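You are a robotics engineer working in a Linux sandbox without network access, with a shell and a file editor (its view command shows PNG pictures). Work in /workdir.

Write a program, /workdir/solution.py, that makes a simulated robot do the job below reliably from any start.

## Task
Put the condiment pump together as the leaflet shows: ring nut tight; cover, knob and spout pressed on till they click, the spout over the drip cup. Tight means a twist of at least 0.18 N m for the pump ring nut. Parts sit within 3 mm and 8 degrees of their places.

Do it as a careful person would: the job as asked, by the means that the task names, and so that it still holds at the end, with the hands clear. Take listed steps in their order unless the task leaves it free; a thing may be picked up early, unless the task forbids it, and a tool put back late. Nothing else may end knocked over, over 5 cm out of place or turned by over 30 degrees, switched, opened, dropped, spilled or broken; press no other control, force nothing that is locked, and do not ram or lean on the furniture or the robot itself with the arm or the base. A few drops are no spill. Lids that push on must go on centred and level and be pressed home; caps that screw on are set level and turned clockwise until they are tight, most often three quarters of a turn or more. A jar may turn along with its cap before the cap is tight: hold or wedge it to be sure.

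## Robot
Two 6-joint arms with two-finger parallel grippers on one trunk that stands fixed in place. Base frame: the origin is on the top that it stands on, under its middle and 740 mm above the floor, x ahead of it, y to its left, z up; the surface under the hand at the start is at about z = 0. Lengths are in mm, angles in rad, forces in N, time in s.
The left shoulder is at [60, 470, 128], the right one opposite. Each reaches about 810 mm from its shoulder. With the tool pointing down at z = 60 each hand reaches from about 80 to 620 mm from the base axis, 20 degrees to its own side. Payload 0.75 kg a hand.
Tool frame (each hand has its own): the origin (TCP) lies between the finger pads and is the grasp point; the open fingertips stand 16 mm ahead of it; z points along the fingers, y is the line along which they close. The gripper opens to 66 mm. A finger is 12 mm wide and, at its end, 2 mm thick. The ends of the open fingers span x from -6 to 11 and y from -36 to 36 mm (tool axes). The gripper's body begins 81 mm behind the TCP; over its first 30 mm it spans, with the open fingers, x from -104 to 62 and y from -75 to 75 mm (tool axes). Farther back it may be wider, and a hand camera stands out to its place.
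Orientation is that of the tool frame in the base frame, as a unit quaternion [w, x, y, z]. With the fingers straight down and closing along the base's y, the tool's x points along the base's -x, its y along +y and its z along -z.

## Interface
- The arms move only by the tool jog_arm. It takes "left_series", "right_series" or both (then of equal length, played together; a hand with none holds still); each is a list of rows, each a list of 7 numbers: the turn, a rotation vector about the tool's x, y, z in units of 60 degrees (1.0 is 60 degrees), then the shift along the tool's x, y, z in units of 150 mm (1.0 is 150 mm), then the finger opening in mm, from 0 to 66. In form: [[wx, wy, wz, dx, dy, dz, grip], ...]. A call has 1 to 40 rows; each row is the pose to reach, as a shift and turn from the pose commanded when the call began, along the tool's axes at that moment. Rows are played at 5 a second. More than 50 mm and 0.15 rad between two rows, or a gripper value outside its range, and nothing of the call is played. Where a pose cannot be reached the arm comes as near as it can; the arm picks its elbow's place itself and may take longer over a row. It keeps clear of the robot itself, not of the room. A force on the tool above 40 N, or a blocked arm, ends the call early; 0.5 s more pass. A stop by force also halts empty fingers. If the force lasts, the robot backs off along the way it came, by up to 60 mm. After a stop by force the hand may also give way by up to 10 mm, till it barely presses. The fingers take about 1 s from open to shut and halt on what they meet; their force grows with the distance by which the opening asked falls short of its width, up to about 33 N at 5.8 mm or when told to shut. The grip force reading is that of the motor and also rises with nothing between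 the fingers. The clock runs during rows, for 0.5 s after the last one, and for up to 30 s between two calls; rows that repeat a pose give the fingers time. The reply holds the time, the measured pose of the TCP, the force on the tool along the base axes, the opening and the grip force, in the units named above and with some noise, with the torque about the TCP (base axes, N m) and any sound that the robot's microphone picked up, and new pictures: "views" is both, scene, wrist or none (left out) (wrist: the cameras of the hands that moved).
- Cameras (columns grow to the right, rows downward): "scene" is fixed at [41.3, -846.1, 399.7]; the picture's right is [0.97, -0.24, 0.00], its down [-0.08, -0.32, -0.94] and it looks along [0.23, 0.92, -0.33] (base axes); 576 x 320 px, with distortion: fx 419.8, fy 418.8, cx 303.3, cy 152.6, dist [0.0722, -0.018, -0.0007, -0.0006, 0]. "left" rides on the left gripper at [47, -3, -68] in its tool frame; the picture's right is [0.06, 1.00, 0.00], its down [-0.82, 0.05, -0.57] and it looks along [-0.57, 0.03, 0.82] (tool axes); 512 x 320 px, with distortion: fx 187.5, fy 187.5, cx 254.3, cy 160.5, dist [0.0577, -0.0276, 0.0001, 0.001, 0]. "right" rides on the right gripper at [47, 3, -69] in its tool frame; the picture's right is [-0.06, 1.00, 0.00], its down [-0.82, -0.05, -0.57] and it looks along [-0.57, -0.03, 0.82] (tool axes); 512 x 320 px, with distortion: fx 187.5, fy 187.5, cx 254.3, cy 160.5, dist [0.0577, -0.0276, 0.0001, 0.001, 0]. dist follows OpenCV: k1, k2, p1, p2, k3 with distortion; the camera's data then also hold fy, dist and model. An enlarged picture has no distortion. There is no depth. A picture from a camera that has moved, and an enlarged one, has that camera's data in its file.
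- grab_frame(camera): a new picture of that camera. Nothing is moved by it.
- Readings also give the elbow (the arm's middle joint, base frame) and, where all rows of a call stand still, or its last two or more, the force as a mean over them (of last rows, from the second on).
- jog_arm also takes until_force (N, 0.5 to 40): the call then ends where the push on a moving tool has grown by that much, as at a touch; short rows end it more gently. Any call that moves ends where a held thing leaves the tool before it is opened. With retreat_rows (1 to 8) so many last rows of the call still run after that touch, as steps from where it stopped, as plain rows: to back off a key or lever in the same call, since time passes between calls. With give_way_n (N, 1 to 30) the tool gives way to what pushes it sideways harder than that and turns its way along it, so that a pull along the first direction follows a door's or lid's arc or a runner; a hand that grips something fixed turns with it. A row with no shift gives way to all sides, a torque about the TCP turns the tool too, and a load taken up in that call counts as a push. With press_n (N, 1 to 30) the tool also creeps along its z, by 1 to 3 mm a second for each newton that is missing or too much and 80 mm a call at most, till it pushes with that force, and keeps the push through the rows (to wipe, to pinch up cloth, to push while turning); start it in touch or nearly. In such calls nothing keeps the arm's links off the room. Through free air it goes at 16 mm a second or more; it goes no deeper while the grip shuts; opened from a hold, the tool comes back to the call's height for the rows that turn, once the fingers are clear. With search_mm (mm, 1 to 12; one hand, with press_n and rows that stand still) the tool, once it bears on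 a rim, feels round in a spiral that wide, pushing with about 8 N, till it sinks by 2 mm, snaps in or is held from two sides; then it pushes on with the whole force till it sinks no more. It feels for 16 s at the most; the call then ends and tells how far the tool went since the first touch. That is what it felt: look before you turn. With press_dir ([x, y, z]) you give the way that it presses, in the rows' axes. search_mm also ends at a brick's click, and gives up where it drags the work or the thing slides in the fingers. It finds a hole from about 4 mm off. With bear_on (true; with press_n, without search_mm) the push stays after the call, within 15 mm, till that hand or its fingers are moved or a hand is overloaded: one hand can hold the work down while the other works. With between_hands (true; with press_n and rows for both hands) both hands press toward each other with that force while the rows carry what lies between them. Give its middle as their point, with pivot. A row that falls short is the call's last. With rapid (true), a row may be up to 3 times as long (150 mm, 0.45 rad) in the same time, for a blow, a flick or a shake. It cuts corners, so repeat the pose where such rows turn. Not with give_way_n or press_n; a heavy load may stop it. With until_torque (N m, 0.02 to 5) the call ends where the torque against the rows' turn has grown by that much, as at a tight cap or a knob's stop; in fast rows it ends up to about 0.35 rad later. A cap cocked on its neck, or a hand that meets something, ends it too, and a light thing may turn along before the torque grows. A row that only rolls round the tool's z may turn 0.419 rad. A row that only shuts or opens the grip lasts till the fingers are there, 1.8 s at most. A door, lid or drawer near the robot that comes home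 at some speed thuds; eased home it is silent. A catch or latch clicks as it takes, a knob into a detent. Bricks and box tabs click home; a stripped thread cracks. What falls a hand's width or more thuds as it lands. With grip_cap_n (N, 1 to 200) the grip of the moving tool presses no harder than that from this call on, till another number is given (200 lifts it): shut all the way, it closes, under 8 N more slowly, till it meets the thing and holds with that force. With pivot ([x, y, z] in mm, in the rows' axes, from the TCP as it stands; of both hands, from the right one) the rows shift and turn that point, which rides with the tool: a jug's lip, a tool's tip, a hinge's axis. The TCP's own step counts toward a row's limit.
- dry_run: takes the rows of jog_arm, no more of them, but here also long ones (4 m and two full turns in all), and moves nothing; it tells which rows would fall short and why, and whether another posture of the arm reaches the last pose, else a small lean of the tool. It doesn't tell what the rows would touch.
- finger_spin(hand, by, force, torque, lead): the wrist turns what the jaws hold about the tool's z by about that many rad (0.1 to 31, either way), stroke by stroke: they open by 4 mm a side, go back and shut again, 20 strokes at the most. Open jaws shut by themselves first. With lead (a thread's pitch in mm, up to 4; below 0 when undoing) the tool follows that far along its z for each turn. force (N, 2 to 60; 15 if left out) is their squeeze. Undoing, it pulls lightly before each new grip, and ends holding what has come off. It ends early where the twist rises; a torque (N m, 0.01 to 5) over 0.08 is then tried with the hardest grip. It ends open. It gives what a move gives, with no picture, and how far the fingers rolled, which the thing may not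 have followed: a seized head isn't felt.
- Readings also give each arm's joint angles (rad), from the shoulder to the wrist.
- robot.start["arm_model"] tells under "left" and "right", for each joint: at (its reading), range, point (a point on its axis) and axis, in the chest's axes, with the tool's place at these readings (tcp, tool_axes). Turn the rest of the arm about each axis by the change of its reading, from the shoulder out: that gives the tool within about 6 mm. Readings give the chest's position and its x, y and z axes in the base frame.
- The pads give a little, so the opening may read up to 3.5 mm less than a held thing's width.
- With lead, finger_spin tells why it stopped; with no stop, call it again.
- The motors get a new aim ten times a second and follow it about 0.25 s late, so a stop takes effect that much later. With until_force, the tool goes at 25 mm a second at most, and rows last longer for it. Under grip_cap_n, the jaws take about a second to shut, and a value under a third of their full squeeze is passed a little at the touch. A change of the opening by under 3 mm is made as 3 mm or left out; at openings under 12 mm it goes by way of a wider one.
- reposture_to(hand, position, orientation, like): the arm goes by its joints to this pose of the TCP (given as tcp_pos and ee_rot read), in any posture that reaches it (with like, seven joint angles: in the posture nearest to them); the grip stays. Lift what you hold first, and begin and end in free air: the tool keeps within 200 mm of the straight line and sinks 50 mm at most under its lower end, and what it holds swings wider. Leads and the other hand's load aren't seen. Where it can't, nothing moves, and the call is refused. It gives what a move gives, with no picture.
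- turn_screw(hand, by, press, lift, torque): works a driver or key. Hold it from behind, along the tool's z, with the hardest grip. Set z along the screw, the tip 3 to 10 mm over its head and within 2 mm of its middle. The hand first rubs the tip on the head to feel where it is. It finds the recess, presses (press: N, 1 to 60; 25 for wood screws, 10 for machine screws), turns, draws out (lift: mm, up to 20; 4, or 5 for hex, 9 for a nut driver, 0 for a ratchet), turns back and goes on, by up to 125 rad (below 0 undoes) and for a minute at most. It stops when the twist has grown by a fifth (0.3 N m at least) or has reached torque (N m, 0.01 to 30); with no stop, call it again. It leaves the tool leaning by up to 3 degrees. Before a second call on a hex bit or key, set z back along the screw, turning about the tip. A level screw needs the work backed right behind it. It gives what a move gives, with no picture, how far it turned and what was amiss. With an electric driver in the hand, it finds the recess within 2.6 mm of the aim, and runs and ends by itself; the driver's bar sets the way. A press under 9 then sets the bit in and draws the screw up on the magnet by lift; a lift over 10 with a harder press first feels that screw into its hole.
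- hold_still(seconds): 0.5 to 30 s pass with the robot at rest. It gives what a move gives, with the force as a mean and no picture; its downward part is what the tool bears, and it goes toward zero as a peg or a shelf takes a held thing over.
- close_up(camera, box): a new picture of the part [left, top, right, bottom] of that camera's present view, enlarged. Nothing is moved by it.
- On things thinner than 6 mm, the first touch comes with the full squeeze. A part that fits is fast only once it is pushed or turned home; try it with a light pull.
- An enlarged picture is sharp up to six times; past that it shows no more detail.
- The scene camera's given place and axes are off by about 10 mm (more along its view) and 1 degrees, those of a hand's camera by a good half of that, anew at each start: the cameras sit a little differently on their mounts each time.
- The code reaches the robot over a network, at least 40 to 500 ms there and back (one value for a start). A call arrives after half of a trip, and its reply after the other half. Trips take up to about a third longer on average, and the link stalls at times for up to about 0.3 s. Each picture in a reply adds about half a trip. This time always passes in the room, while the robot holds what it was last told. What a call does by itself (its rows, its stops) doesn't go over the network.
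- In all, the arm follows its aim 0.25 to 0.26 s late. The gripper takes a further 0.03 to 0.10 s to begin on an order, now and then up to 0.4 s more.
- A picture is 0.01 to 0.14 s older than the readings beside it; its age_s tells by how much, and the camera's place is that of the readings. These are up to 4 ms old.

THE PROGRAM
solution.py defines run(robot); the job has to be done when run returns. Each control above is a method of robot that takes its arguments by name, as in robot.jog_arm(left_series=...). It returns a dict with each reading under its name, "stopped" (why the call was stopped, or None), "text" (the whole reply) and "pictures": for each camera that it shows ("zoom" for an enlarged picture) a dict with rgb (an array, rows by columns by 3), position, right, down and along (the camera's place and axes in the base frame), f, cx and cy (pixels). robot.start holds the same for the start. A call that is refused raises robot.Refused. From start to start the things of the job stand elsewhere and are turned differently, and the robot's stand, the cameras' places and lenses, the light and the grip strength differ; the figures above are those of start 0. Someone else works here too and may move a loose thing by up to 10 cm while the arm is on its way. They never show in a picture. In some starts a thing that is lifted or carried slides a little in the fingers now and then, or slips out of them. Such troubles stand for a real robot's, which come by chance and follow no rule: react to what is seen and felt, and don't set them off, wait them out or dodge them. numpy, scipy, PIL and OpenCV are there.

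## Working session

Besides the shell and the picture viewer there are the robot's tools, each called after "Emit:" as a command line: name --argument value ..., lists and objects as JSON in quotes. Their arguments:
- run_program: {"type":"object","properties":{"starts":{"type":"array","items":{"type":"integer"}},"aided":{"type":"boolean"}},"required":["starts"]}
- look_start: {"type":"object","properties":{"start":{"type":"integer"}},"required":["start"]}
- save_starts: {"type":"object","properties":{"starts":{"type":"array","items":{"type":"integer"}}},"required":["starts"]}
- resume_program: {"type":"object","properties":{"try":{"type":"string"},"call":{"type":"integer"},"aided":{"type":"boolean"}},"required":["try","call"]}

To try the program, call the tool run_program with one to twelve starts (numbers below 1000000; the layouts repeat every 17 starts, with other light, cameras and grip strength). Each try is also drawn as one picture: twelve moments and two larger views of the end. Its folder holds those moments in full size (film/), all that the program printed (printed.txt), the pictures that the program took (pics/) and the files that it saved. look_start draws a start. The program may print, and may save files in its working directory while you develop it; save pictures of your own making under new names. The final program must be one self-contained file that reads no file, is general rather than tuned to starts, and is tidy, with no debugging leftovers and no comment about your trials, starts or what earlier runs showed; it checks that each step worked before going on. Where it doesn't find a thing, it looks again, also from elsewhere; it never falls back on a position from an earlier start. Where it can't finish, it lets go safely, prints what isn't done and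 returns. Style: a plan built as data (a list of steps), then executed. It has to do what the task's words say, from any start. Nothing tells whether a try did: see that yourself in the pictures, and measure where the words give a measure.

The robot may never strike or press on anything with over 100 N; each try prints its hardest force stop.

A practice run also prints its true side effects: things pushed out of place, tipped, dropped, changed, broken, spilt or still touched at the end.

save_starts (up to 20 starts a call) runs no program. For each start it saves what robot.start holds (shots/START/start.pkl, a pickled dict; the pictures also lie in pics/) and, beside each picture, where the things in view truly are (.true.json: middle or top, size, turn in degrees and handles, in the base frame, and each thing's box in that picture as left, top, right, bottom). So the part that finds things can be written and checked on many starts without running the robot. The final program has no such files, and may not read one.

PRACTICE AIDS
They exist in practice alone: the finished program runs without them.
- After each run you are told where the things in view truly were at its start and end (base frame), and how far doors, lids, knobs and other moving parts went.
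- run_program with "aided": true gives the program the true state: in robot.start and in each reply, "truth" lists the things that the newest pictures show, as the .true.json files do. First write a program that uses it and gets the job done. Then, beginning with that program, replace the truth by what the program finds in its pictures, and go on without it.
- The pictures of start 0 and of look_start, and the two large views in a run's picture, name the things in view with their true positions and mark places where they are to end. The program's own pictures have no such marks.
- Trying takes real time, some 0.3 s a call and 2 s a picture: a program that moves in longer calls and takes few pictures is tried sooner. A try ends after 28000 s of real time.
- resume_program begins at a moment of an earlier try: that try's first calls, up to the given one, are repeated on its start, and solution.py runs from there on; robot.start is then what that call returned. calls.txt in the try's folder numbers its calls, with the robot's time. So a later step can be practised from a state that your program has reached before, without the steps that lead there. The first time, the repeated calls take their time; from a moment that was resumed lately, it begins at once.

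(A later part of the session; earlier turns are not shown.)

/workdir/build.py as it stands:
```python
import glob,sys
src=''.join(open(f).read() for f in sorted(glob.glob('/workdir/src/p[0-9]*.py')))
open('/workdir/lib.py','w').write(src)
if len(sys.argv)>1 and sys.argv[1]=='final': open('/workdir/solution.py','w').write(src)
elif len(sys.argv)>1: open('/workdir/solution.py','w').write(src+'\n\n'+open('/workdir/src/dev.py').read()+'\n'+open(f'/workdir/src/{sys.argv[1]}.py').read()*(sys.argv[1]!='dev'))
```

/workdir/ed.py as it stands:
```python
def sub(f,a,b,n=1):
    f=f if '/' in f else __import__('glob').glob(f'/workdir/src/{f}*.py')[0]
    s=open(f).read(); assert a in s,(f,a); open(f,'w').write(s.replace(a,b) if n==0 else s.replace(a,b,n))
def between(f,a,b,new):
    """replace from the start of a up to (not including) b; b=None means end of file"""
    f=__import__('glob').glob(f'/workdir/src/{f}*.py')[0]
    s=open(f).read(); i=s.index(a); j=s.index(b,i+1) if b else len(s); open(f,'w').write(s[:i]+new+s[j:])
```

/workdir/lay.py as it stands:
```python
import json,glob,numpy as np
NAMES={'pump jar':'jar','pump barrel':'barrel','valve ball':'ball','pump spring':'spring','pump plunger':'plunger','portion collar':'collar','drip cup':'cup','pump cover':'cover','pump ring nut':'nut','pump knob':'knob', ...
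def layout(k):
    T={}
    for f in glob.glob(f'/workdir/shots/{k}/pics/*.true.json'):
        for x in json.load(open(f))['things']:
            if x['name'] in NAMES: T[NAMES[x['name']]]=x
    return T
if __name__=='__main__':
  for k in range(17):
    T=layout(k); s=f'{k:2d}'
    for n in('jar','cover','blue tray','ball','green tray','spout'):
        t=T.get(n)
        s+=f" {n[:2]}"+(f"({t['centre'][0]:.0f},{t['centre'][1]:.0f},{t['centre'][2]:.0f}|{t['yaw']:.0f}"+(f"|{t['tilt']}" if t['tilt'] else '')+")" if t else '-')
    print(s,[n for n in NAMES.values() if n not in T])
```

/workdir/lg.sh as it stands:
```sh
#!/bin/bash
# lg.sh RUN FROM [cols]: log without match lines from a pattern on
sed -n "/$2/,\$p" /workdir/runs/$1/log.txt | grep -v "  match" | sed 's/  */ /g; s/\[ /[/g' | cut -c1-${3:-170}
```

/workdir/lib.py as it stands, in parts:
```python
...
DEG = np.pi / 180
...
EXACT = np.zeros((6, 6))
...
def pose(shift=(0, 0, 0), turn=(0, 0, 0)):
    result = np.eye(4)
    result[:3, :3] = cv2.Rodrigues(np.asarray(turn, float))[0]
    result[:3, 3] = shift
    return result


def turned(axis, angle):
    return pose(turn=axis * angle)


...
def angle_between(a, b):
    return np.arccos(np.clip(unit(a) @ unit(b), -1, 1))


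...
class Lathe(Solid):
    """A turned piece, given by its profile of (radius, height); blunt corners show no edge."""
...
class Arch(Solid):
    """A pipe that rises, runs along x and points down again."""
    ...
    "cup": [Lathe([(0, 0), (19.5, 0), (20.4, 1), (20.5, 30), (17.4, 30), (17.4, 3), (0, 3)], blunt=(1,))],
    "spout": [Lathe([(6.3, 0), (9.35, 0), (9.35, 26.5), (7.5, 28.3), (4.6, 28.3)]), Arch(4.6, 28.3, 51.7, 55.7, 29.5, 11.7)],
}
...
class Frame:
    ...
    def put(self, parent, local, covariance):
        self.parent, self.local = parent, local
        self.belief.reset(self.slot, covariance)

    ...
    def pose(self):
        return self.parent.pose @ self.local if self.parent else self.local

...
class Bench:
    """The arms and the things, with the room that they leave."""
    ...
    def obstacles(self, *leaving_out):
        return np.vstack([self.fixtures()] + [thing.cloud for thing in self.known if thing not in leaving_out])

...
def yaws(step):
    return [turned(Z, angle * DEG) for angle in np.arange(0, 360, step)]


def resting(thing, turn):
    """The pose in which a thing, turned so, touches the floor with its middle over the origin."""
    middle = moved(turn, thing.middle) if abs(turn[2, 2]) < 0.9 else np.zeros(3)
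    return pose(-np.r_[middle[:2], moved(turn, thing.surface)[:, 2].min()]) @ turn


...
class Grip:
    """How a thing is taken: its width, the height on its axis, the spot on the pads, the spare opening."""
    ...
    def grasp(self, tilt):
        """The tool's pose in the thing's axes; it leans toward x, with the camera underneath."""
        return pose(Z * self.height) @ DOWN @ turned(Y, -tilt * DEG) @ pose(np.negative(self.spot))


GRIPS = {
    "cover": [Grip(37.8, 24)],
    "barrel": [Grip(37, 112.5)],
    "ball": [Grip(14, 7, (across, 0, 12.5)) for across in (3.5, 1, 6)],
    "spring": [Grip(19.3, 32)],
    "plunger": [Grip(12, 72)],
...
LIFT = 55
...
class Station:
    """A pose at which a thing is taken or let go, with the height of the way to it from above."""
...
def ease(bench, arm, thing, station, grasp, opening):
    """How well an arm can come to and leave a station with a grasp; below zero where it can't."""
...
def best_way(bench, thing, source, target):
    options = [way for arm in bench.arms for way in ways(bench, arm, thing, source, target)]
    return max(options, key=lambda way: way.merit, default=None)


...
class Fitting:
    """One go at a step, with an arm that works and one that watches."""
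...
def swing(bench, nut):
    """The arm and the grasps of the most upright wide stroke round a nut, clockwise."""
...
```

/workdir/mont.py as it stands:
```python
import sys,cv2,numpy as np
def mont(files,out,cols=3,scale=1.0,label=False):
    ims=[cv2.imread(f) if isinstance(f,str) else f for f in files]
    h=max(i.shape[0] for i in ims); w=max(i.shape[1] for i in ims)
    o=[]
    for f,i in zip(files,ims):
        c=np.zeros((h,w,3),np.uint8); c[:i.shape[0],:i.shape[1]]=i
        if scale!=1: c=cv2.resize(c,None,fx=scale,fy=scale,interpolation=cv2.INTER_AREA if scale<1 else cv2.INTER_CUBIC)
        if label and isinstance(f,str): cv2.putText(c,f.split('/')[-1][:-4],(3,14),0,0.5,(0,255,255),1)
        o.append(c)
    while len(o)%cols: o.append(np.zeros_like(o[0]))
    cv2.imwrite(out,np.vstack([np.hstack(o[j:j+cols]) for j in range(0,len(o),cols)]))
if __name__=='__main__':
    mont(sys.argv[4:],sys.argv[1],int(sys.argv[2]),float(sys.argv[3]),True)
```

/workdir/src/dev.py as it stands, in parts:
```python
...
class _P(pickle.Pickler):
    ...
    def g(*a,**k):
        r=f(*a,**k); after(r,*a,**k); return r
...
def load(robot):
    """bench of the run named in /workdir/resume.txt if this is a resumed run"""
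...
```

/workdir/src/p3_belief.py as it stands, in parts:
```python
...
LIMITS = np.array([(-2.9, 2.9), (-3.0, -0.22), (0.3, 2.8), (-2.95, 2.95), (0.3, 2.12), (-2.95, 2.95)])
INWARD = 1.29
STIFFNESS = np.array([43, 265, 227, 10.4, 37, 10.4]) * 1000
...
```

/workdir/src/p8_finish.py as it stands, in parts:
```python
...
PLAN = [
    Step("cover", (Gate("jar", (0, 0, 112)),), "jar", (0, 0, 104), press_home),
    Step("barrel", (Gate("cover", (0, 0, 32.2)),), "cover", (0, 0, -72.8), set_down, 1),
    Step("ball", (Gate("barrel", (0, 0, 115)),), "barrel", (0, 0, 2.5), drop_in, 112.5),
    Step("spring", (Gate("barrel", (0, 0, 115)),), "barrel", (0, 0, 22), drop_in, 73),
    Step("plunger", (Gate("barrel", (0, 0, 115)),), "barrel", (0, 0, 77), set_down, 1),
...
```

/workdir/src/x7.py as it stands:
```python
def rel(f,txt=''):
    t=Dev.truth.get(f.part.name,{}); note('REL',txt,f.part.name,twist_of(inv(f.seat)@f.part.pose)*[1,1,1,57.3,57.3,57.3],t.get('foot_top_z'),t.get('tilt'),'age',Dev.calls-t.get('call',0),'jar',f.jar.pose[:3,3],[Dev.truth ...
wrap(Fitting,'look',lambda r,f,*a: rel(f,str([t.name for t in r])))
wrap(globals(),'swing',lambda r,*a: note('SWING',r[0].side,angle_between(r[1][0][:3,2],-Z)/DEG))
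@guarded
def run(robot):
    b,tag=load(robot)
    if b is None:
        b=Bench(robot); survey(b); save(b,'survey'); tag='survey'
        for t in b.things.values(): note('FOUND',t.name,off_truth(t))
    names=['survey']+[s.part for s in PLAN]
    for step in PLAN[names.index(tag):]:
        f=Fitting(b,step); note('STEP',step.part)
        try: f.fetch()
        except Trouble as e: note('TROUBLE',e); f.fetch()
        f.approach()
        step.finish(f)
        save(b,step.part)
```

View /workdir/runs/034_start4/film.png

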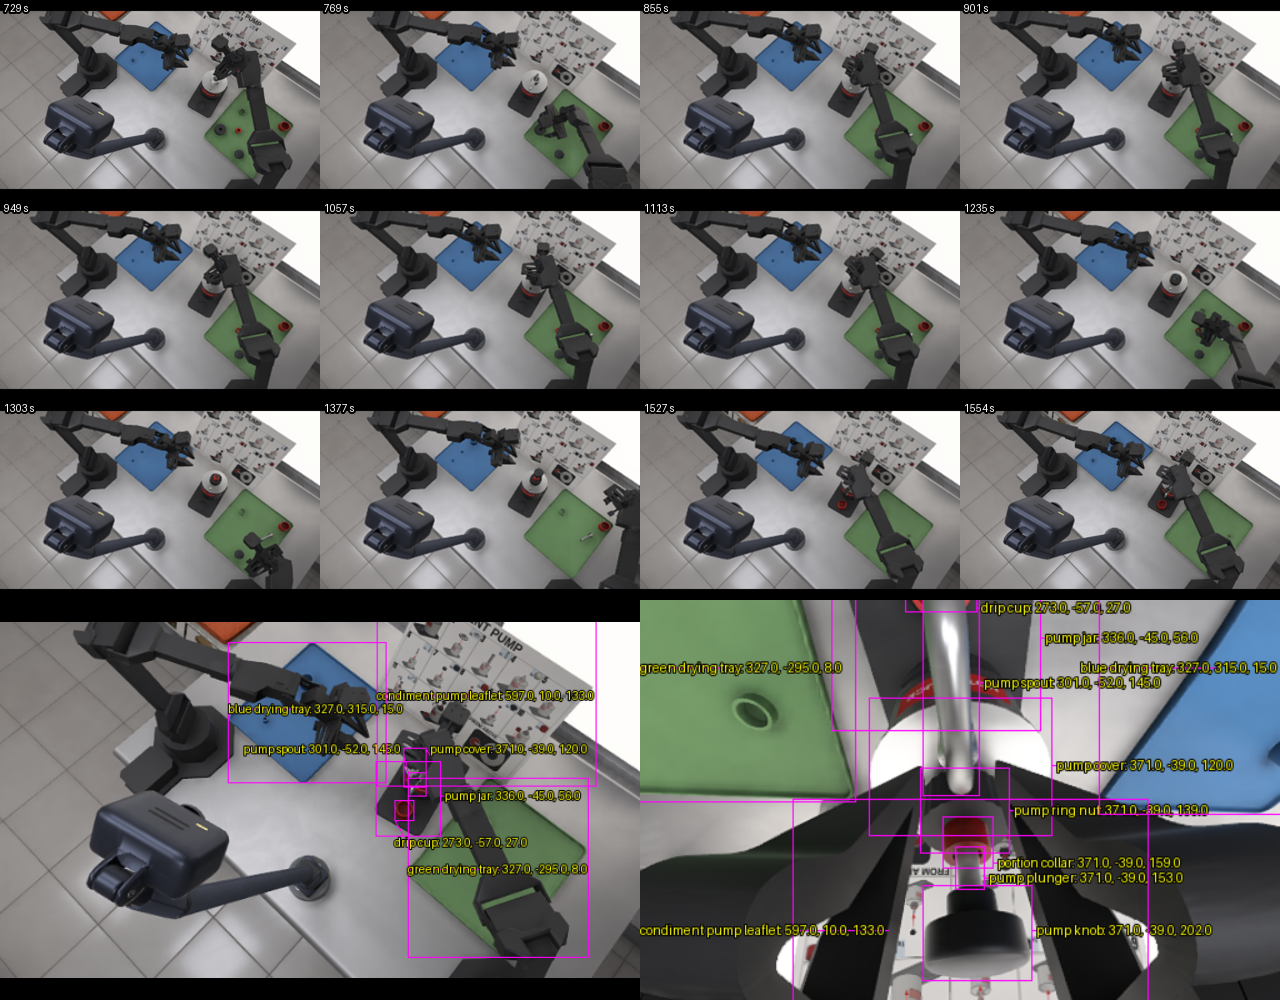

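```bash
cd /workdir && ./lg.sh 034_start4 SWING 200 | sed -n '1,/SAVED nut/p' | grep -E "line r|SOUND|STOP" | awk '{print $1,$(NF-5),$(NF-4),$(NF-2),$NF}' | tail -32 | tr '\n' ';'; echo; ./lg.sh 034_start4 "SAVED nut" 200 | grep -vE "grip |travel|line " | cut -c1-150; cat runs/034_start4/printed.txt
```

```text
[558] 11.5 15.9] 48.60 0.01;[568] 5. 13.9] 48.60 0.01;[569] 12.8 16.2] 48.60 -0.01;[570] 10.1 16.6] 48.40 -0.03;[571] 3.1 12.7] 48.40 0.04;[572] 7.9 14.9] 48.40 0.01;[573] 6.2 13.6] 48.40 0.03;[574] 3.1 12.4] 48.60 0.00;[575] 8.9 16.2] 48.60 -0.02;[576] 11.4 15.5] 48.80 0.01;[577] -1.6 10.1] 48.80 0.05;[578] 12. ] 48.80 0.05;[579] 11.4 17.3] 49.00 0.03;[580] 2.5 11.2] 49.00 0.05;[588] -7. -5.3] 64.00 -0.01;[591] -2.5 7.9] 48.80 0.04;[592] 6.7 12.6] 48.80 0.02;[593] -2.8 4.8] 48.40 0.04;[594] 4.6 11.4] 48.40 0.02;[595] 8.6 13.5] 48.40 0.02;[596] 9.7 15.4] 48.40 -0.01;[597] 11.2 16.2] 48.40 -0.04;[598] 10.5 16.2] 48.40 -0.06;[599] 11.7 16.3] 48.60 -0.02;[600] 9.7 14.9] 48.80 -0.03;[601] 11.4 16.6] 48.80 -0.06;[602] 9.8 16.2] 48.80 -0.01;[603] 12. ] 48.80 0.03;[613] 7.8 14.7] 48.40 0.06;[614] -3.1 7.1] 48.40 0.29;[615] 13. ] 48.40 0.54;[618] -4. ] 64.40 -0.01;
[620] SAVED nut 620
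[620] STEP collar
[649] INHAND collar right tilt 20.00 merit 23.15 spot [2.59 0.01 9.59] axis.y 0.13 pitch -0.12
[653] REL ['plunger', 'collar'] collar [1.21 0.35 58.31 -0.44 -0.48 0.11] [210.0, 226.0] 0 age 0 jar [373.35 -39.58 -0.16] [-79.0, -80.0]
[656] REL ['plunger', 'collar'] collar [0.63 -0.02 53.74 0.2 0.18 -0.18] [206.0, 222.0] 0 age 0 jar [373.33 -39.57 -0.15] [-79.0, -80.0]
[660] REL ['plunger', 'collar'] collar [0.17 -0.24 40.13 -0.06 0.19 -0.19] [191.0, 207.0] 0 age 0 jar [373.28 -39.4 -0.15] [-79.0, -80.0]
[663] REL ['plunger', 'collar'] collar [-0.21 0.01 29.17 0.09 0.2 0. ] [180.0, 196.0] 0 age 0 jar [373.32 -39.41 -0.16] [-79.0, -80.0]
[666] REL ['plunger', 'collar'] collar [-0.32 -0.12 2.44 0.35 0.13 -0.21] [154.0, 170.0] 0 age 0 jar [373.32 -39.41 -0.16] [-79.0, -80.0]
[667] push r [0. 0. 0.] tcp [372.56 -39.05 175.01] F [-4.37 -4.46 -3.44] T [0.14 -0.2 -0.01] lag [-2. 3. 12. 8. -6. -2.]
[672] REL ['plunger', 'collar'] collar [-0.55 -0.22 -0.36 0.05 -0.07 0. ] [151.0, 167.0] 0 age 0 jar [373.32 -39.42 -0.16] [-79.0, -80.0]
[672] SAVED collar 672
[672] STEP knob
[697] INHAND knob right tilt 30.00 merit 24.07 spot [2.03 -0.04 10.36] axis.y -0.70 pitch 0.78
[702] REL ['plunger', 'knob'] knob [-1.04 0.69 24.1 0.53 0.41 -0.06] [212.0, 240.0] 1 age 0 jar [373.27 -39.43 -0.15] [-79.0, -80.0]
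[705] REL ['plunger', 'knob'] knob [1.19 0.46 14.55 -0.33 -0.2 -0.06] [203.0, 230.0] 0 age 0 jar [373.25 -39.39 -0.13] [-79.0, -80.0]
[710] REL ['plunger', 'knob'] knob [-0.07 -0.89 4.69 -0.12 0.1 0.15] [193.0, 221.0] 0 age 0 jar [373.22 -39.32 -0.1 ] [-79.0, -80.0]
[713] REL ['plunger', 'knob'] knob [-0.57 0.68 0.73 0.22 0.27 0.09] [189.0, 217.0] 1 age 0 jar [373.22 -39.32 -0.07] [-79.0, -80.0]
[714] push r [-0. -0. -8.] tcp [370.49 -41.71 216.36] F [5.48 7.5 15.96] T [0.11 0.13 -0.01] lag [-5. 39. 18. -6. 22. -9.]
[715] SOUND ['heard: snap']
[715] push r [-0. -0. -12.] tcp [369.11 -42.2 215.83] F [4.53 7.89 17.97] T [0.34 0.05 -0.01] lag [-8. 42. 34. -5. 26. -7.]
[717] REL ['plunger', 'knob'] knob [1.03 -1.72 -0.84 1.31 0.68 0.23] [187.0, 216.0] 2 age 0 jar [373.18 -39.26 -0.04] [-79.0, -80.0]
[718] push r [0. 0. 0.] tcp [369.49 -42.08 215.45] F [2.11 3.93 -1.32] T [-0.03 -0.1 0.02] lag [-1. 3. 7. 2. -2. -1.]
[722] REL ['plunger', 'knob'] knob [-0.86 0.46 -0.68 -0.63 0.28 -0.01] [188.0, 215.0] 0 age 0 jar [373.19 -39.3 -0.02] [-79.0, -80.0]
[722] SAVED knob 722
[722] STEP cup
[745] INHAND cup right tilt 20.00 merit 20.79 spot [1.9 -0.04 9.09] axis.y -0.25 pitch 0.24
[750] REL ['cup', 'jar'] cup [1.4 -0.61 21.69 -0.17 -0.45 -0.43] [34.0, 64.0] 1 age 0 jar [372.7 -38.69 -0.23] [-79.0, -80.0]
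[753] REL ['cup', 'jar'] cup [0.61 0.57 13.38 0.07 -0.15 0.22] [26.0, 56.0] 0 age 0 jar [372.73 -38.64 -0.23] [-79.0, -80.0]
[757] REL ['cup', 'jar'] cup [-0.18 0.26 -0.21 -0.06 -0.25 0.05] [12.0, 42.0] 0 age 0 jar [372.73 -38.67 -0.22] [-79.0, -80.0]
[758] push r [0. 0. 0.] tcp [273.82 -57.54 43.64] F [1.91 4.41 -0.12] T [-0.21 0.15 -0.07] lag [1. 6. 7. 4. -4. -1.]
[762] REL ['cup', 'jar'] cup [0.19 0.83 -0.49 0.05 -0.02 0. ] [12.0, 42.0] 0 age 0 jar [372.7 -38.63 -0.24] [-79.0, -80.0]
[762] SAVED cup 762
[762] STEP spout
[787] INHAND spout right tilt 10.00 merit 20.09 spot [2.22 0.15 9.35] axis.y 1.34 pitch 0.83
[792] REL ['cover', 'spout'] spout [-2.4 0.49 24.11 0.23 -0.4 -0.34] [139.0, 198.0] 0 age 0 jar [372.7 -38.51 -0.31] [-79.0, -80.0]
[795] REL ['cover', 'spout'] spout [-0.96 0.04 19.73 0.05 0.64 0.17] [134.0, 193.0] 1 age 0 jar [372.79 -38.55 -0.29] [-79.0, -80.0]
[799] REL ['cover', 'spout'] spout [0.55 -0.72 6.77 -0.04 0.06 0.06] [122.0, 180.0] 0 age 0 jar [372.83 -38.54 -0.28] [-79.0, -80.0]
[802] REL ['cover', 'spout'] spout [0.33 -1.35 2.1 -0.16 0.03 -0.19] [117.0, 176.0] 0 age 0 jar [372.85 -38.54 -0.28] [-79.0, -80.0]
[805] REL ['cover', 'spout'] spout [0.53 -0.97 2.14 -0.21 0.2 -0.09] [117.0, 176.0] 0 age 0 jar [372.87 -38.55 -0.27] [-79.0, -80.0]
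[808] REL ['cover', 'spout'] spout [0.95 -0.79 2.28 -0.3 -0.03 -0.07] [118.0, 176.0] 0 age 0 jar [372.89 -38.56 -0.27] [-79.0, -80.0]
[811] REL ['cover', 'spout'] spout [0.73 -0.75 2.03 -0.21 0.05 0.04] [117.0, 176.0] 0 age 0 jar [372.9 -38.57 -0.27] [-79.0, -80.0]
[812] push r [-0. -0. -8.] tcp [329.28 -46.17 142.04] F [1.73 3.05 13.22] T [-0.19 0.1 -0.04] lag [-1. 30. 25. 16. 0. -4.]
[813] push r [-0. -0. -12.] tcp [329.37 -46.05 141.84] F [4.08 6.07 17.14] T [-0.18 0.06 -0.06] lag [2. 37. 32. 16. 3. -1.]
[814] SOUND ['heard: snap']
[814] push r [-0. -0. -16.] tcp [329.44 -45.91 140.97] F [3.33 4.15 18.48] T [0.02 -0.07 -0.04] lag [3. 42. 38. 17. 3. -1.]
[816] REL ['cover', 'spout'] spout [0.9 -1.17 0.76 -0.87 -0.27 -0.35] [116.0, 175.0] 1 age 0 jar [372.91 -38.57 -0.26] [-79.0, -80.0]
[817] push r [0. 0. 0.] tcp [329.29 -45.64 140.82] F [0.62 1.03 -3.78] T [0.09 -0.12 0.01] lag [-0. 1. 8. 2. -1. -4.]
[821] REL ['cover', 'spout'] spout [0.54 -0.75 1.4 0.24 0.18 -0.35] [116.0, 175.0] 0 age 0 jar [372.96 -38.56 -0.27] [-79.0, -80.0]
[821] SAVED spout 821
end 821 414
```

```bash
cd /workdir
rm -f v/a.png; python -c "
import mont,glob
d='runs/034_start4/ov/'
fs=sorted(glob.glob(d+'*spout*')); print(len(fs))
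mont.mont([fs[0],fs[1],fs[-22],fs[-21],fs[-2],fs[-1]],'v/a.png',2)"; sed -n 1,60p fit.py | cut -c1-200; cat on.py | head -20
```

```text
26
from off import *
def fit(make,p0,psd,items,poses,posd,gates=(4,3,2,1.5,1.2,1.2,1.2),quiet=False):
    """items: (key, Picture, camera pose); poses: key->pose; mutated"""
    p=np.array(p0,float); keys=list(poses); N=len(p)+6*len(keys); P0={k:v.copy() for k,v in poses.items()}
    for gate in gates:
        H=np.zeros((N,N)); b=np.zeros(N); q=[]
        S=make(p); Sd=[make(p+1e-3*e) for e in np.eye(len(p))]
        for k,pic,C in items:
            view=inv(C)@poses[k]; eye=inv(view)[:3,3]
            P,Tn=stacked(s.edges(eye,1.0) for s in S); m=unhidden(S,eye,P)&pic.shows(moved(view,P))
            if m.sum()<10: continue
            Pd=[stacked(s.edges(eye,1.0) for s in ss)[0] for ss in Sd]
            if any(len(x)!=len(P) for x in Pd): continue
            px,nr,sl=edge_slopes(pic,view,P[m],Tn[m]); g=max(1.2,gate*max(1,pic.focal[0]/500)) if gate>1.2 else gate
            d,w=pic.nearest_edges(px,nr,g); q.append(w.mean())
            J=np.zeros((m.sum(),N)); i=len(p)+6*keys.index(k); J[:,i:i+6]=sl
            for j,x in enumerate(Pd): J[:,j]=((x[m]-P[m])*1e3*sl[:,:3]).sum(1)
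            H+=J.T@(J*w[:,None])/g**2; b+=J.T@(w*d)/g**2
        W=1/np.r_[psd,np.tile(posd,len(keys))]**2
        r=np.r_[p0-p,np.concatenate([-twist_of(inv(P0[k])@poses[k]) for k in keys])]
        x=np.linalg.solve(H+np.diag(W),b+W*r); p+=x[:len(p)]
        for j,k in enumerate(keys): poses[k]=poses[k]@twisted(x[len(p)+6*j:len(p)+6*j+6])
    if not quiet: print('q',np.round(np.mean(q),3),'p',p.round(2))
    return p,np.mean(q)
def show(S,items,poses,n=8,out='v/a.png',size=330,cols=4,m=.15):
    ims=[]
    for k,pic,C in items[:n]:
        view=inv(C)@poses[k]; P,_=outline(S,inv(view)[:3,3],1.0); Pc=moved(view,P)
        ims.append(crop(pic,Pc,size,[(Pc,(0,0,255))],m))
    if out: mont.mont(ims,out,cols)
    return ims
def gather(want,runs=(13,5,4)):
    it=[(n,Picture(p),C) for n in runs for tag,h,p,C,sc,r in views(n) if tag==want and sc>.55]
    return it
"""offline access to logged dev runs"""
import os; os.environ['OMP_NUM_THREADS']='1'
import json,glob,mont,sys
exec(open('/workdir/lib.py').read()+'\n'+open('/workdir/src/dev.py').read())
def pic_of(run,call):
    f=glob.glob(f'/workdir/runs/{run}/pics/{call:03d}_*.png')[0]; j=f[:-4]+'.json'
    d=json.load(open(j)); d['rgb']=cv2.imread(f)[...,::-1].copy(); return Picture(d)
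def crop(pic,pts,size=300,ptsets=(),m=0.25):
    u=pic.project(pts); c=(u.max(0)+u.min(0))/2; h=(u.max(0)-u.min(0)).max()*(0.5+m); s=size/2/h
    A=np.array([[s,0,size/2-s*c[0]],[0,s,size/2-s*c[1]]])
    im=cv2.warpAffine(pic.rgb[...,::-1].copy(),A,(size,size),flags=cv2.INTER_CUBIC)
    for P,col in ptsets:
        for v in pic.project(P)@A[:,:2].T+A[:,2]: cv2.circle(im,(int(v[0]*8),int(v[1]*8)),6,col,-1,cv2.LINE_AA,3)
    return im
def last_zoom(run,pic):
    fs=sorted(glob.glob(f'/workdir/runs/{run}/pics/*.png')); pos=None; out=None
    for f in fs:
        d=json.load(open(f[:-4]+'.json'))
        if pos is None and abs(d['f']-pic.focal[0])<.01 and abs(d['cx']-pic.middle[0])<.01 and np.array_equal(cv2.imread(f)[...,::-1],pic.rgb): pos=np.array(d['position'])
        if pos is not None and norm(pos-d['position'])<3: out=f
```

View /workdir/v/a.png

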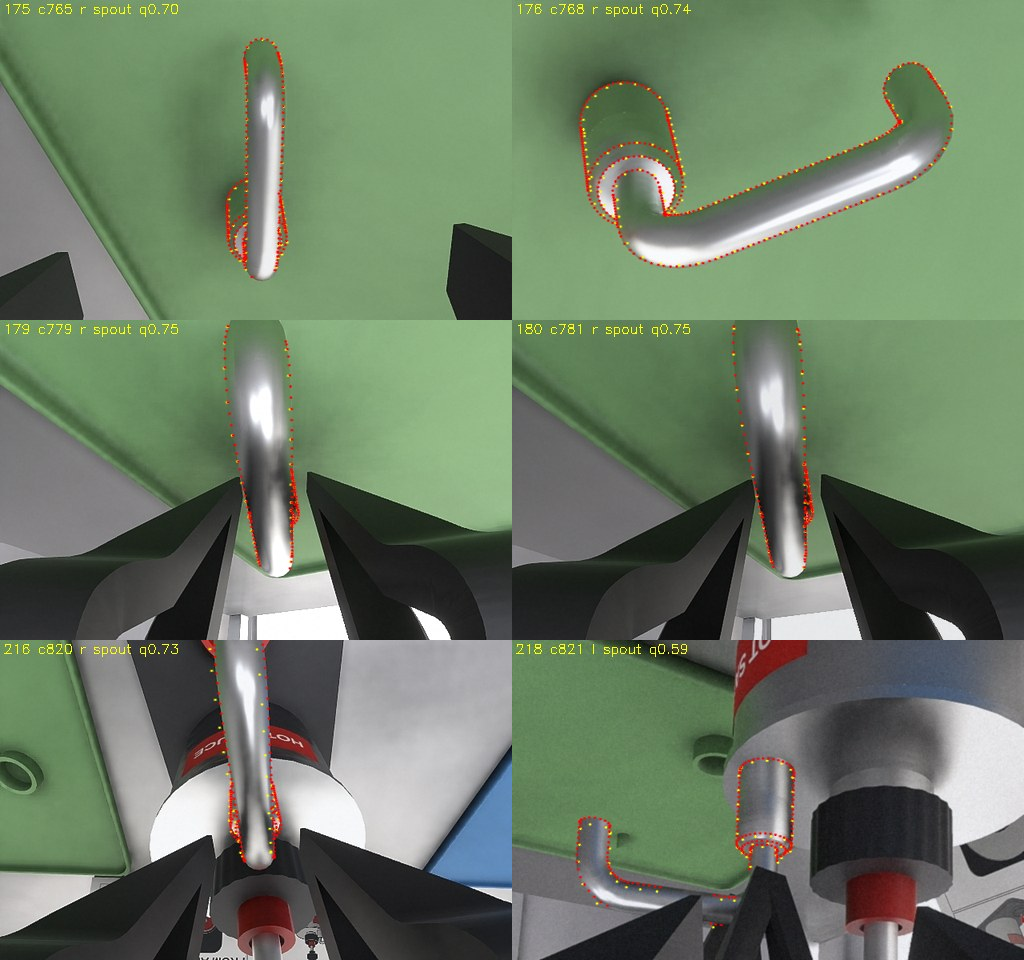

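```bash
cd /workdir && cat > /tmp/e.py <<'EOF'
from ed import *
sub('p1','''[Lathe([(6.3, 0), (9.35, 0), (9.35, 26.5), (7.5, 28.3), (4.6, 28.3)]), Arch(4.6, 28.3, 51.7, 55.7, 29.5, 11.7)],''',
'''[Lathe([(6.3, 0), (9.35, 0), (9.35, 27.5), (7.5, 29.3), (4.6, 29.3)]), Arch(4.6, 29.3, 52.7, 55.7, 30.5, 11.7)],''')
EOF
python /tmp/e.py; python build.py x7; cat > tp.py <<'EOF'
"""offline planner test from truth"""
from on import *
from lay import layout
class R:
    def __init__(s,k): s.start=pickle.load(open(f'/workdir/shots/{k}/start.pkl','rb'))
def setup(k,side=1):
    b=Bench(R(k)); T=layout(k); b.surveyed=True
    for n,t in T.items():
        th=b.things[n]; yaw=(t['yaw']+(90 if 'tray' in n else -90))*DEG; Tm=turned(Z,yaw)
        mid=np.r_[th.middle[:2],0] if n in('jar','spout') else np.zeros(3)
        Tm[:3,3]=np.r_[t['centre'][:2],max(0,t['foot_top_z'][0]) if n!='ball' else t['centre'][2]-7]-Tm[:3,:3]@mid
        if n=='spout':
            if t['tilt']>30: Tm=pose(np.r_[t['centre'][:2],max(0,t['foot_top_z'][0])],Z*yaw)@resting(th,turned(X,side*np.pi/2))
            else: Tm=Tm@turned(Y,7*DEG); Tm[2,3]=5
        th.put(None,Tm,EXACT); th.found=True
    return b,T
def show(w): return f'{w.arm.side[0]}{w.merit:.0f}/{angle_between(w.grasp[:3,2],-Z)/DEG*-np.sign(w.grasp[2,0]):.0f}' if w else 'NONE'
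def mount(b,step):
    f=Fitting(b,step); f.part.put(None,f.seat,EXACT); f.part.found=True
if __name__=='__main__':
  for k in map(int,sys.argv[1:]):
    b,T=setup(k); s=f'{k:2d}'; t=time.time()
    for step in PLAN:
        f=Fitting(b,step); th=f.part
        if th.found:
            s+=f' {th.name[:3]}:'+show(best_way(b,th,Station(th.pose,LIFT,b.obstacles(th)),f.station))
        mount(b,step)
        if step.part=='nut':
            try: a,g=swing(b,th); s+=f'[{a.side[0]}{angle_between(g[0][:3,2],-Z)/DEG:.0f}]'
            except Trouble: s+='[NOSWING]'
    print(s,round(time.time()-t),flush=True)
EOF
(python tp.py 0 1 2 3 4 5 6 7 8 > /tmp/a.txt 2>&1 &) ; python tp.py 9 10 11 12 13 14 15 16 > /tmp/b.txt 2>&1; sleep 15; cat /tmp/a.txt /tmp/b.txt; python - <<'EOF'
from lay import *
for k in (1,7,8,9,10): t=layout(k).get('spout'); print(k,t and {x:t[x] for x in t if x not in('name','box')})
print([ (k,layout(k)['jar']['centre'][:2],layout(k)['jar']['yaw']) for k in range(17)])
EOF
```

```text
 0 cov:l22/30 bar:l24/30 spr:l23/30 plu:r23/30 nut:r23/30[l0] col:r22/30 kno:r23/30 cup:NONE spo:NONE 15
 1 cov:l18/30 bar:l22/50 bal:l19/50 spr:l22/40 plu:r24/20 nut:r24/30[r0] col:r23/10 kno:r23/30 cup:r19/30 spo:NONE 16
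 2 cov:l22/10 bar:l24/30 bal:l20/30 spr:l23/20 plu:r24/30 nut:r24/30[l6] col:r23/30 kno:r23/30 cup:r17/-25 spo:r19/10 16
 3 cov:l20/30 bar:l23/40 spr:l22/30 plu:r25/20 nut:r24/30[r6] col:r23/20 kno:r23/30 cup:r21/30 spo:r20/10 13
 4 cov:l22/30 bar:l23/40 bal:l18/30 spr:l23/30 plu:r24/20 nut:r24/30[r0] col:r23/20 kno:r24/30 cup:r21/20 spo:r20/10 15
 5 cov:l22/20 bar:l24/30 bal:l19/30 spr:l23/30 plu:r24/30 nut:r24/30[r12] col:r23/20 kno:r24/30 cup:r19/20 spo:r15/20 16
 6 cov:l22/10 bar:l24/30 bal:l20/10 spr:l23/20 plu:r23/30 nut:r24/30[l6] col:r22/30 kno:r22/40 cup:r21/30 spo:r20/10 16
 7 cov:l23/10 bar:l24/30 bal:l20/10 spr:l23/20 plu:r22/40 nut:r22/30[l0] col:r20/40 kno:r22/40 cup:r17/50 spo:NONE 17
 9 cov:l19/20 bar:l22/40 bal:l19/30 spr:l22/30 plu:r24/20 nut:r24/30[r0] col:r23/10 kno:r23/30 cup:NONE spo:NONE 16
10 cov:l22/20 bar:l24/30 bal:l22/30 spr:l24/20 plu:r24/30 nut:r22/40[l18] col:r23/30 kno:r22/30 cup:r21/30 spo:NONE 16
11 cov:l23/10 bar:l24/30 spr:l24/10 plu:r23/30 nut:r23/30[l0] col:r21/30 kno:r23/30 cup:NONE spo:NONE 14
12 cov:l23/10 bar:l24/30 spr:l23/20 plu:r23/30 nut:r23/30[l0] col:r22/30 kno:r23/30 cup:l16/60 spo:NONE 14
13 cov:l22/10 bar:l24/30 bal:l18/10 spr:l23/20 plu:r23/30 nut:r23/30[l0] col:r22/30 kno:r23/30 cup:r19/30 spo:r18/10 15
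14 cov:l22/10 bar:l23/30 bal:l17/-25 spr:l23/30 plu:r24/30 nut:r24/30[r6] col:r23/20 kno:r23/30 cup:NONE spo:r19/10 15
15 cov:l22/10 bar:l23/30 spr:l23/30 plu:r24/30 nut:r24/30[r0] col:r22/30 kno:r24/30 cup:NONE spo:r18/10 15
16 cov:l22/10 bar:l24/30 spr:l23/20 plu:r23/30 nut:r23/30[l0] col:r22/30 kno:r23/30 cup:NONE spo:NONE 13
1 {'centre': [399.0, -490.0, 15.0], 'size': [19.0, 72.0, 58.0], 'yaw': -99.0, 'tilt': 90, 'foot_top_z': [-2.0, 32.0]}
7 {'centre': [303.0, -388.0, 14.0], 'size': [19.0, 72.0, 58.0], 'yaw': -120.0, 'tilt': 90, 'foot_top_z': [-2.0, 30.0]}
8 {'centre': [391.0, -432.0, 15.0], 'size': [19.0, 72.0, 58.0], 'yaw': -150.0, 'tilt': 84, 'foot_top_z': [-1.0, 30.0]}
9 {'centre': [442.0, -473.0, 12.0], 'size': [19.0, 72.0, 58.0], 'yaw': 156.0, 'tilt': 80, 'foot_top_z': [-7.0, 30.0]}
10 {'centre': [384.0, -455.0, 9.0], 'size': [19.0, 72.0, 58.0], 'yaw': 54.0, 'tilt': 100, 'foot_top_z': [-6.0, 23.0]}
[(0, [285.0, 31.0], -115.0), (1, [339.0, -60.0], -120.0), (2, [328.0, 14.0], -99.0), (3, [360.0, -45.0], -94.0), (4, [337.0, -45.0], -79.0), (5, [355.0, 7.0], -120.0), (6, [339.0, 11.0], -58.0), (7, [288.0, 84.0], -72.0), (8, [296.0, 6.0], -74.0), (9, [307.0, -53.0], -112.0), (10, [367.0, 7.0], -78.0), (11, [331.0, 58.0], -99.0), (12, [336.0, 46.0], -109.0), (13, [292.0, 28.0], -77.0), (14, [317.0, -2.0], -111.0), (15, [286.0, -7.0], -96.0), (16, [295.0, 45.0], -118.0)]
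```

```bash
cd /workdir && grep -l dry_run runs/*/solution.py src/*.py *.py 2>/dev/null; sed -n 1,40p src/x3.py | cut -c1-220; python - <<'EOF'
import pickle
s=pickle.load(open('/workdir/shots/0/start.pkl','rb')); m=s['arm_model']['right']
print(m['range']); print(m['at'])
EOF
```

```text
runs/004_start0/solution.py
runs/004_start13/solution.py
runs/004_start5/solution.py
runs/004_start9/solution.py
runs/020_start3/solution.py
runs/021_start3/solution.py
src/x3.py
@guarded
def run(robot):
    b=Bench(robot); rng=np.random.default_rng(0); out=[]
    def rows(arm,tools):
        return [[*(t[3:]/(60*DEG)).tolist(),*(t[:3]/150).tolist(),66] for t in [twist_of(inv(arm.tool.pose)@T) for T in tools]]
    for arm in b.arms:
        s=np.sign(arm.origin[1,3]); n=0
        while n<500:
            r,a=rng.uniform(100,240),rng.uniform(-.2,1.6)
            p=np.array([60+r*np.cos(a),s*(470-r*np.sin(a)),rng.choice([10,25,70])])
            T=pose(p,Z*rng.uniform(-np.pi,np.pi))@DOWN@turned(Y,-rng.uniform(-35,45)*DEG); q=arm.joints_for(T)
            if q is None or -q[0]*s>1.33 or abs(q[5])>2.8: continue
            via=np.r_[q[0],-1.4,1.6,q[3:]]
            path=[arm.joints+(via-arm.joints)*k/6 for k in range(1,7)]+[via+(q-via)*k/3 for k in (1,2,3)]
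            r=robot.dry_run(**{arm.side+'_series':rows(arm,[arm.tool_at(x) for x in path])}); n+=1
            out.append((arm.side,q,T,r['text'],r['every row is in reach'] if 'every row is in reach' in r else None))
    pickle.dump(out,open('probe.pkl','wb')); note(list(r.keys()))
[[-3.05433, 3.05433], [-1.81514, 1.22173], [0.0, 0.0], [0.03491, 3.10669], [-3.05433, 3.05433], [-1.8326, 2.19911], [-3.05433, 3.05433]]
[0.65031, -0.06423, 0.0, 1.2713, -0.00105, 1.94796, 0.64717]
```

```bash
cd /workdir && diff <(sed -n '/^@guarded/,$p' runs/020_start3/solution.py | tail -22) <(sed -n '/^@guarded/,$p' runs/021_start3/solution.py| tail -22) | cut -c1-200 | head -30; ls runs/020_start3; python - <<'EOF'
import pickle,numpy as np,re,collections
np.set_printoptions(suppress=True,precision=2)
o=pickle.load(open('/workdir/runs/020_start3/probe.pkl','rb'))
print(len(o),len(o[0]))
import itertools
rows=[]
for x in o:
    side,q=x[0],x[1]; txt=x[3]; s=1 if side=='right' else -1
    why=re.findall(r"row \d+: ([^;)]*)",txt)
    rows.append((q[0]*s,q[1],why[0] if why else 'ok',side))
for lo in np.arange(0.9,2.4,0.1):
    print(round(lo,1),dict(collections.Counter(r[2][:28] for r in rows if lo<=r[0]<lo+.1)))
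print(o[0][3][:500])
EOF
```

```text
8,14c8,16
<         while n<450:
<             p=np.array([rng.uniform(40,300),s*rng.uniform(20,420),rng.choice([10,60,120,220,300])])
<             if rng.random()<.6: p[1]=s*rng.uniform(20,240)
<             T=pose(p,Z*rng.uniform(-np.pi,np.pi))@DOWN@turned(Y,-rng.uniform(0,45)*DEG); q=arm.joints_for(T)
<             if q is None or abs(q[5])>2: continue
<             r=robot.dry_run(**{arm.side+'_series':rows(arm,[T])}); n+=1
<             out.append((arm.side,q,T,r['text']))
---
>         while n<500:
>             r,a=rng.uniform(100,240),rng.uniform(-.2,1.6)
>             p=np.array([60+r*np.cos(a),s*(470-r*np.sin(a)),rng.choice([10,25,70])])
>             T=pose(p,Z*rng.uniform(-np.pi,np.pi))@DOWN@turned(Y,-rng.uniform(-35,45)*DEG); q=arm.joints_for(T)
>             if q is None or -q[0]*s>1.33 or abs(q[5])>2.8: continue
>             via=np.r_[q[0],-1.4,1.6,q[3:]]
>             path=[arm.joints+(via-arm.joints)*k/6 for k in range(1,7)]+[via+(q-via)*k/3 for k in (1,2,3)]
>             r=robot.dry_run(**{arm.side+'_series':rows(arm,[arm.tool_at(x) for x in path])}); n+=1
>             out.append((arm.side,q,T,r['text'],r['every row is in reach'] if 'every row is in reach' in r else None))
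calls.txt
film
film.png
log.txt
pics
printed.txt
probe.pkl
solution.py
900 4
0.9 {'ok': 68}
1.0 {'ok': 81, 'the arm would meet the robot': 2}
1.1 {'ok': 108, 'the arm would meet the robot': 1}
1.2 {'ok': 106, 'joint 6 at its end (1 is at ': 4}
1.3 {'the arm would meet the robot': 63, 'ok': 53, 'joint 6 at its end (1 is at ': 3}
1.4 {'the arm would meet the robot': 79, 'joint 6 at its end (1 is at ': 3}
1.5 {'joint 6 at its end (1 is at ': 8, 'the arm would meet the robot': 78}
1.6 {'the arm would meet the robot': 54}
1.7 {'the arm would meet the robot': 22, 'joint 6 at its end (1 is at ': 1}
1.8 {'the arm would meet the robot': 17}
1.9 {'the arm would meet the robot': 8}
2.0 {'the arm would meet the robot': 5}
2.1 {'the arm would meet the robot': 1}
2.2 {}
2.3 {}
every row is in reach
```

```bash
cd /workdir && sed -i 's/^INWARD = 1.29/INWARD = 1.32/' src/p3_belief.py && python build.py x7 && cat > tq.py <<'EOF'
from tp import *
G=[Grip(18.7,15),Grip(18.7,21,(3.5,0,12.5)),Grip(9.2,36,(3.5,0,12.5))]
TILTS=(10,20,30,40,50,60,70,-25,-35,-45,-55)
def table(b,arm,th,st,spare):
    return np.array([[[ease(b,arm,th,st,y@g.grasp(t),g.width+spare) for y in yaws(15)] for t in TILTS] for g in G])
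def best(a,c):
    m=np.where((a>0)&(c>0),a+1.5*c,0); i=np.unravel_index(m.argmax(),m.shape)
    return f'{m.max():.0f}(g{i[0]},t{TILTS[i[1]]},y{i[2]*15};n{(m>0).sum()})' if m.max()>0 else '-'
for k in map(int,sys.argv[1:]):
    b,T=setup(k); sp=b.things['spout']; L,Rr=b.arms; s=f'{k:2d}'
    for step in PLAN[:-2]: mount(b,step)
    f=Fitting(b,PLAN[-2]); cup=f.part
    for a in b.arms:
        tb=np.array([[ease(b,a,cup,f.station,y@GRIPS['cup'][0].grasp(t),46) for y in yaws(15)] for t in TILTS]); s+=f' cup{a.side[0]} {tb.max():.1f}'
    mount(b,PLAN[-2]); st=Fitting(b,PLAN[-1]).station
    tg={a.side[0]:table(b,a,sp,st,5) for a in b.arms}
    s+=f" | tgt l {tg['l'].max():.1f} r {tg['r'].max():.1f}"
    tray=b.trays[1]
    peg=lambda yaw,lean: Station(tray.pose@pose((45,-85,5),Z*yaw*DEG)@turned(Y,lean*DEG),LIFT,b.obstacles(sp))
    if 'spout' in T and T['spout']['tilt']>30:
        for side in (1,-1):
            b2,_=setup(k,side); src=table(b,Rr,sp,Station(b2.things['spout'].pose,LIFT,b.obstacles(sp)),8)
            s+=f" | side{side} direct {best(src,tg['r'])} topeg {max((best(src,table(b,Rr,sp,peg(y,0),5)) for y in (0,120,240)),key=lambda x:(len(x)>1,x))}"
        s+=' frompeg '+best(table(b,Rr,sp,peg(160,7),8),tg['r'])
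    else: s+=' | peg '+best(table(b,Rr,sp,peg(160,7),8),tg['r'])
    print(s,flush=True)
EOF
(python tq.py 0 1 2 3 4 5 6 7 8 > /tmp/a.txt 2>&1 &) ; python tq.py 9 10 11 12 13 14 15 16 > /tmp/b.txt 2>&1; sleep 12; cat /tmp/a.txt /tmp/b.txt
```

```text
 0 cupl 7.9 cupr -1.0 | tgt l 8.0 r -1.0 | peg -
 1 cupl 8.4 cupr 7.0 | tgt l 8.1 r 7.8 | side1 direct - topeg 20(g0,t60,y270;n1) | side-1 direct - topeg 17(g2,t60,y75;n3) frompeg 20(g1,t10,y180;n21)
 2 cupl 7.2 cupr 6.4 | tgt l 7.6 r 6.9 | peg 19(g0,t10,y180;n13)
 3 cupl 7.8 cupr 7.4 | tgt l 6.5 r 8.1 | peg 21(g1,t10,y180;n23)
 4 cupl 6.3 cupr 7.7 | tgt l 4.9 r 8.0 | peg 21(g1,t10,y180;n22)
 5 cupl 8.6 cupr 6.4 | tgt l 8.2 r 5.3 | peg 14(g1,t-45,y75;n2)
 6 cupl 6.2 cupr 8.6 | tgt l 6.9 r 8.1 | peg 21(g1,t10,y180;n26)
 7 cupl 6.5 cupr 7.3 | tgt l 7.2 r 7.1 | side1 direct - topeg 20(g1,t60,y270;n3) | side-1 direct - topeg 15(g2,t60,y75;n3) frompeg 15(g1,t20,y195;n1)
 9 cupl 8.0 cupr 6.4 | tgt l 8.0 r 7.3 | side1 direct - topeg 17(g2,t60,y285;n3) | side-1 direct - topeg - frompeg 20(g1,t10,y180;n14)
10 cupl 7.1 cupr 7.9 | tgt l 7.2 r 8.0 | side1 direct 15(g2,t70,y270;n1) topeg 14(g2,t70,y270;n1) | side-1 direct - topeg - frompeg 20(g0,t10,y180;n25)
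11 cupl 7.6 cupr 6.2 | tgt l 7.9 r 4.7 | peg 9(g2,t70,y270;n1)
12 cupl 8.0 cupr 6.2 | tgt l 8.1 r 4.8 | peg 12(g1,t-45,y75;n1)
13 cupl -1.0 cupr 7.5 | tgt l 6.9 r 6.8 | peg 19(g1,t10,y180;n9)
14 cupl 8.0 cupr 5.8 | tgt l 8.0 r 7.1 | peg 20(g1,t10,y180;n11)
15 cupl 6.4 cupr 4.0 | tgt l 6.8 r 6.7 | peg 19(g1,t10,y180;n9)
16 cupl 8.0 cupr -1.0 | tgt l 8.0 r -1.0 | peg -
```

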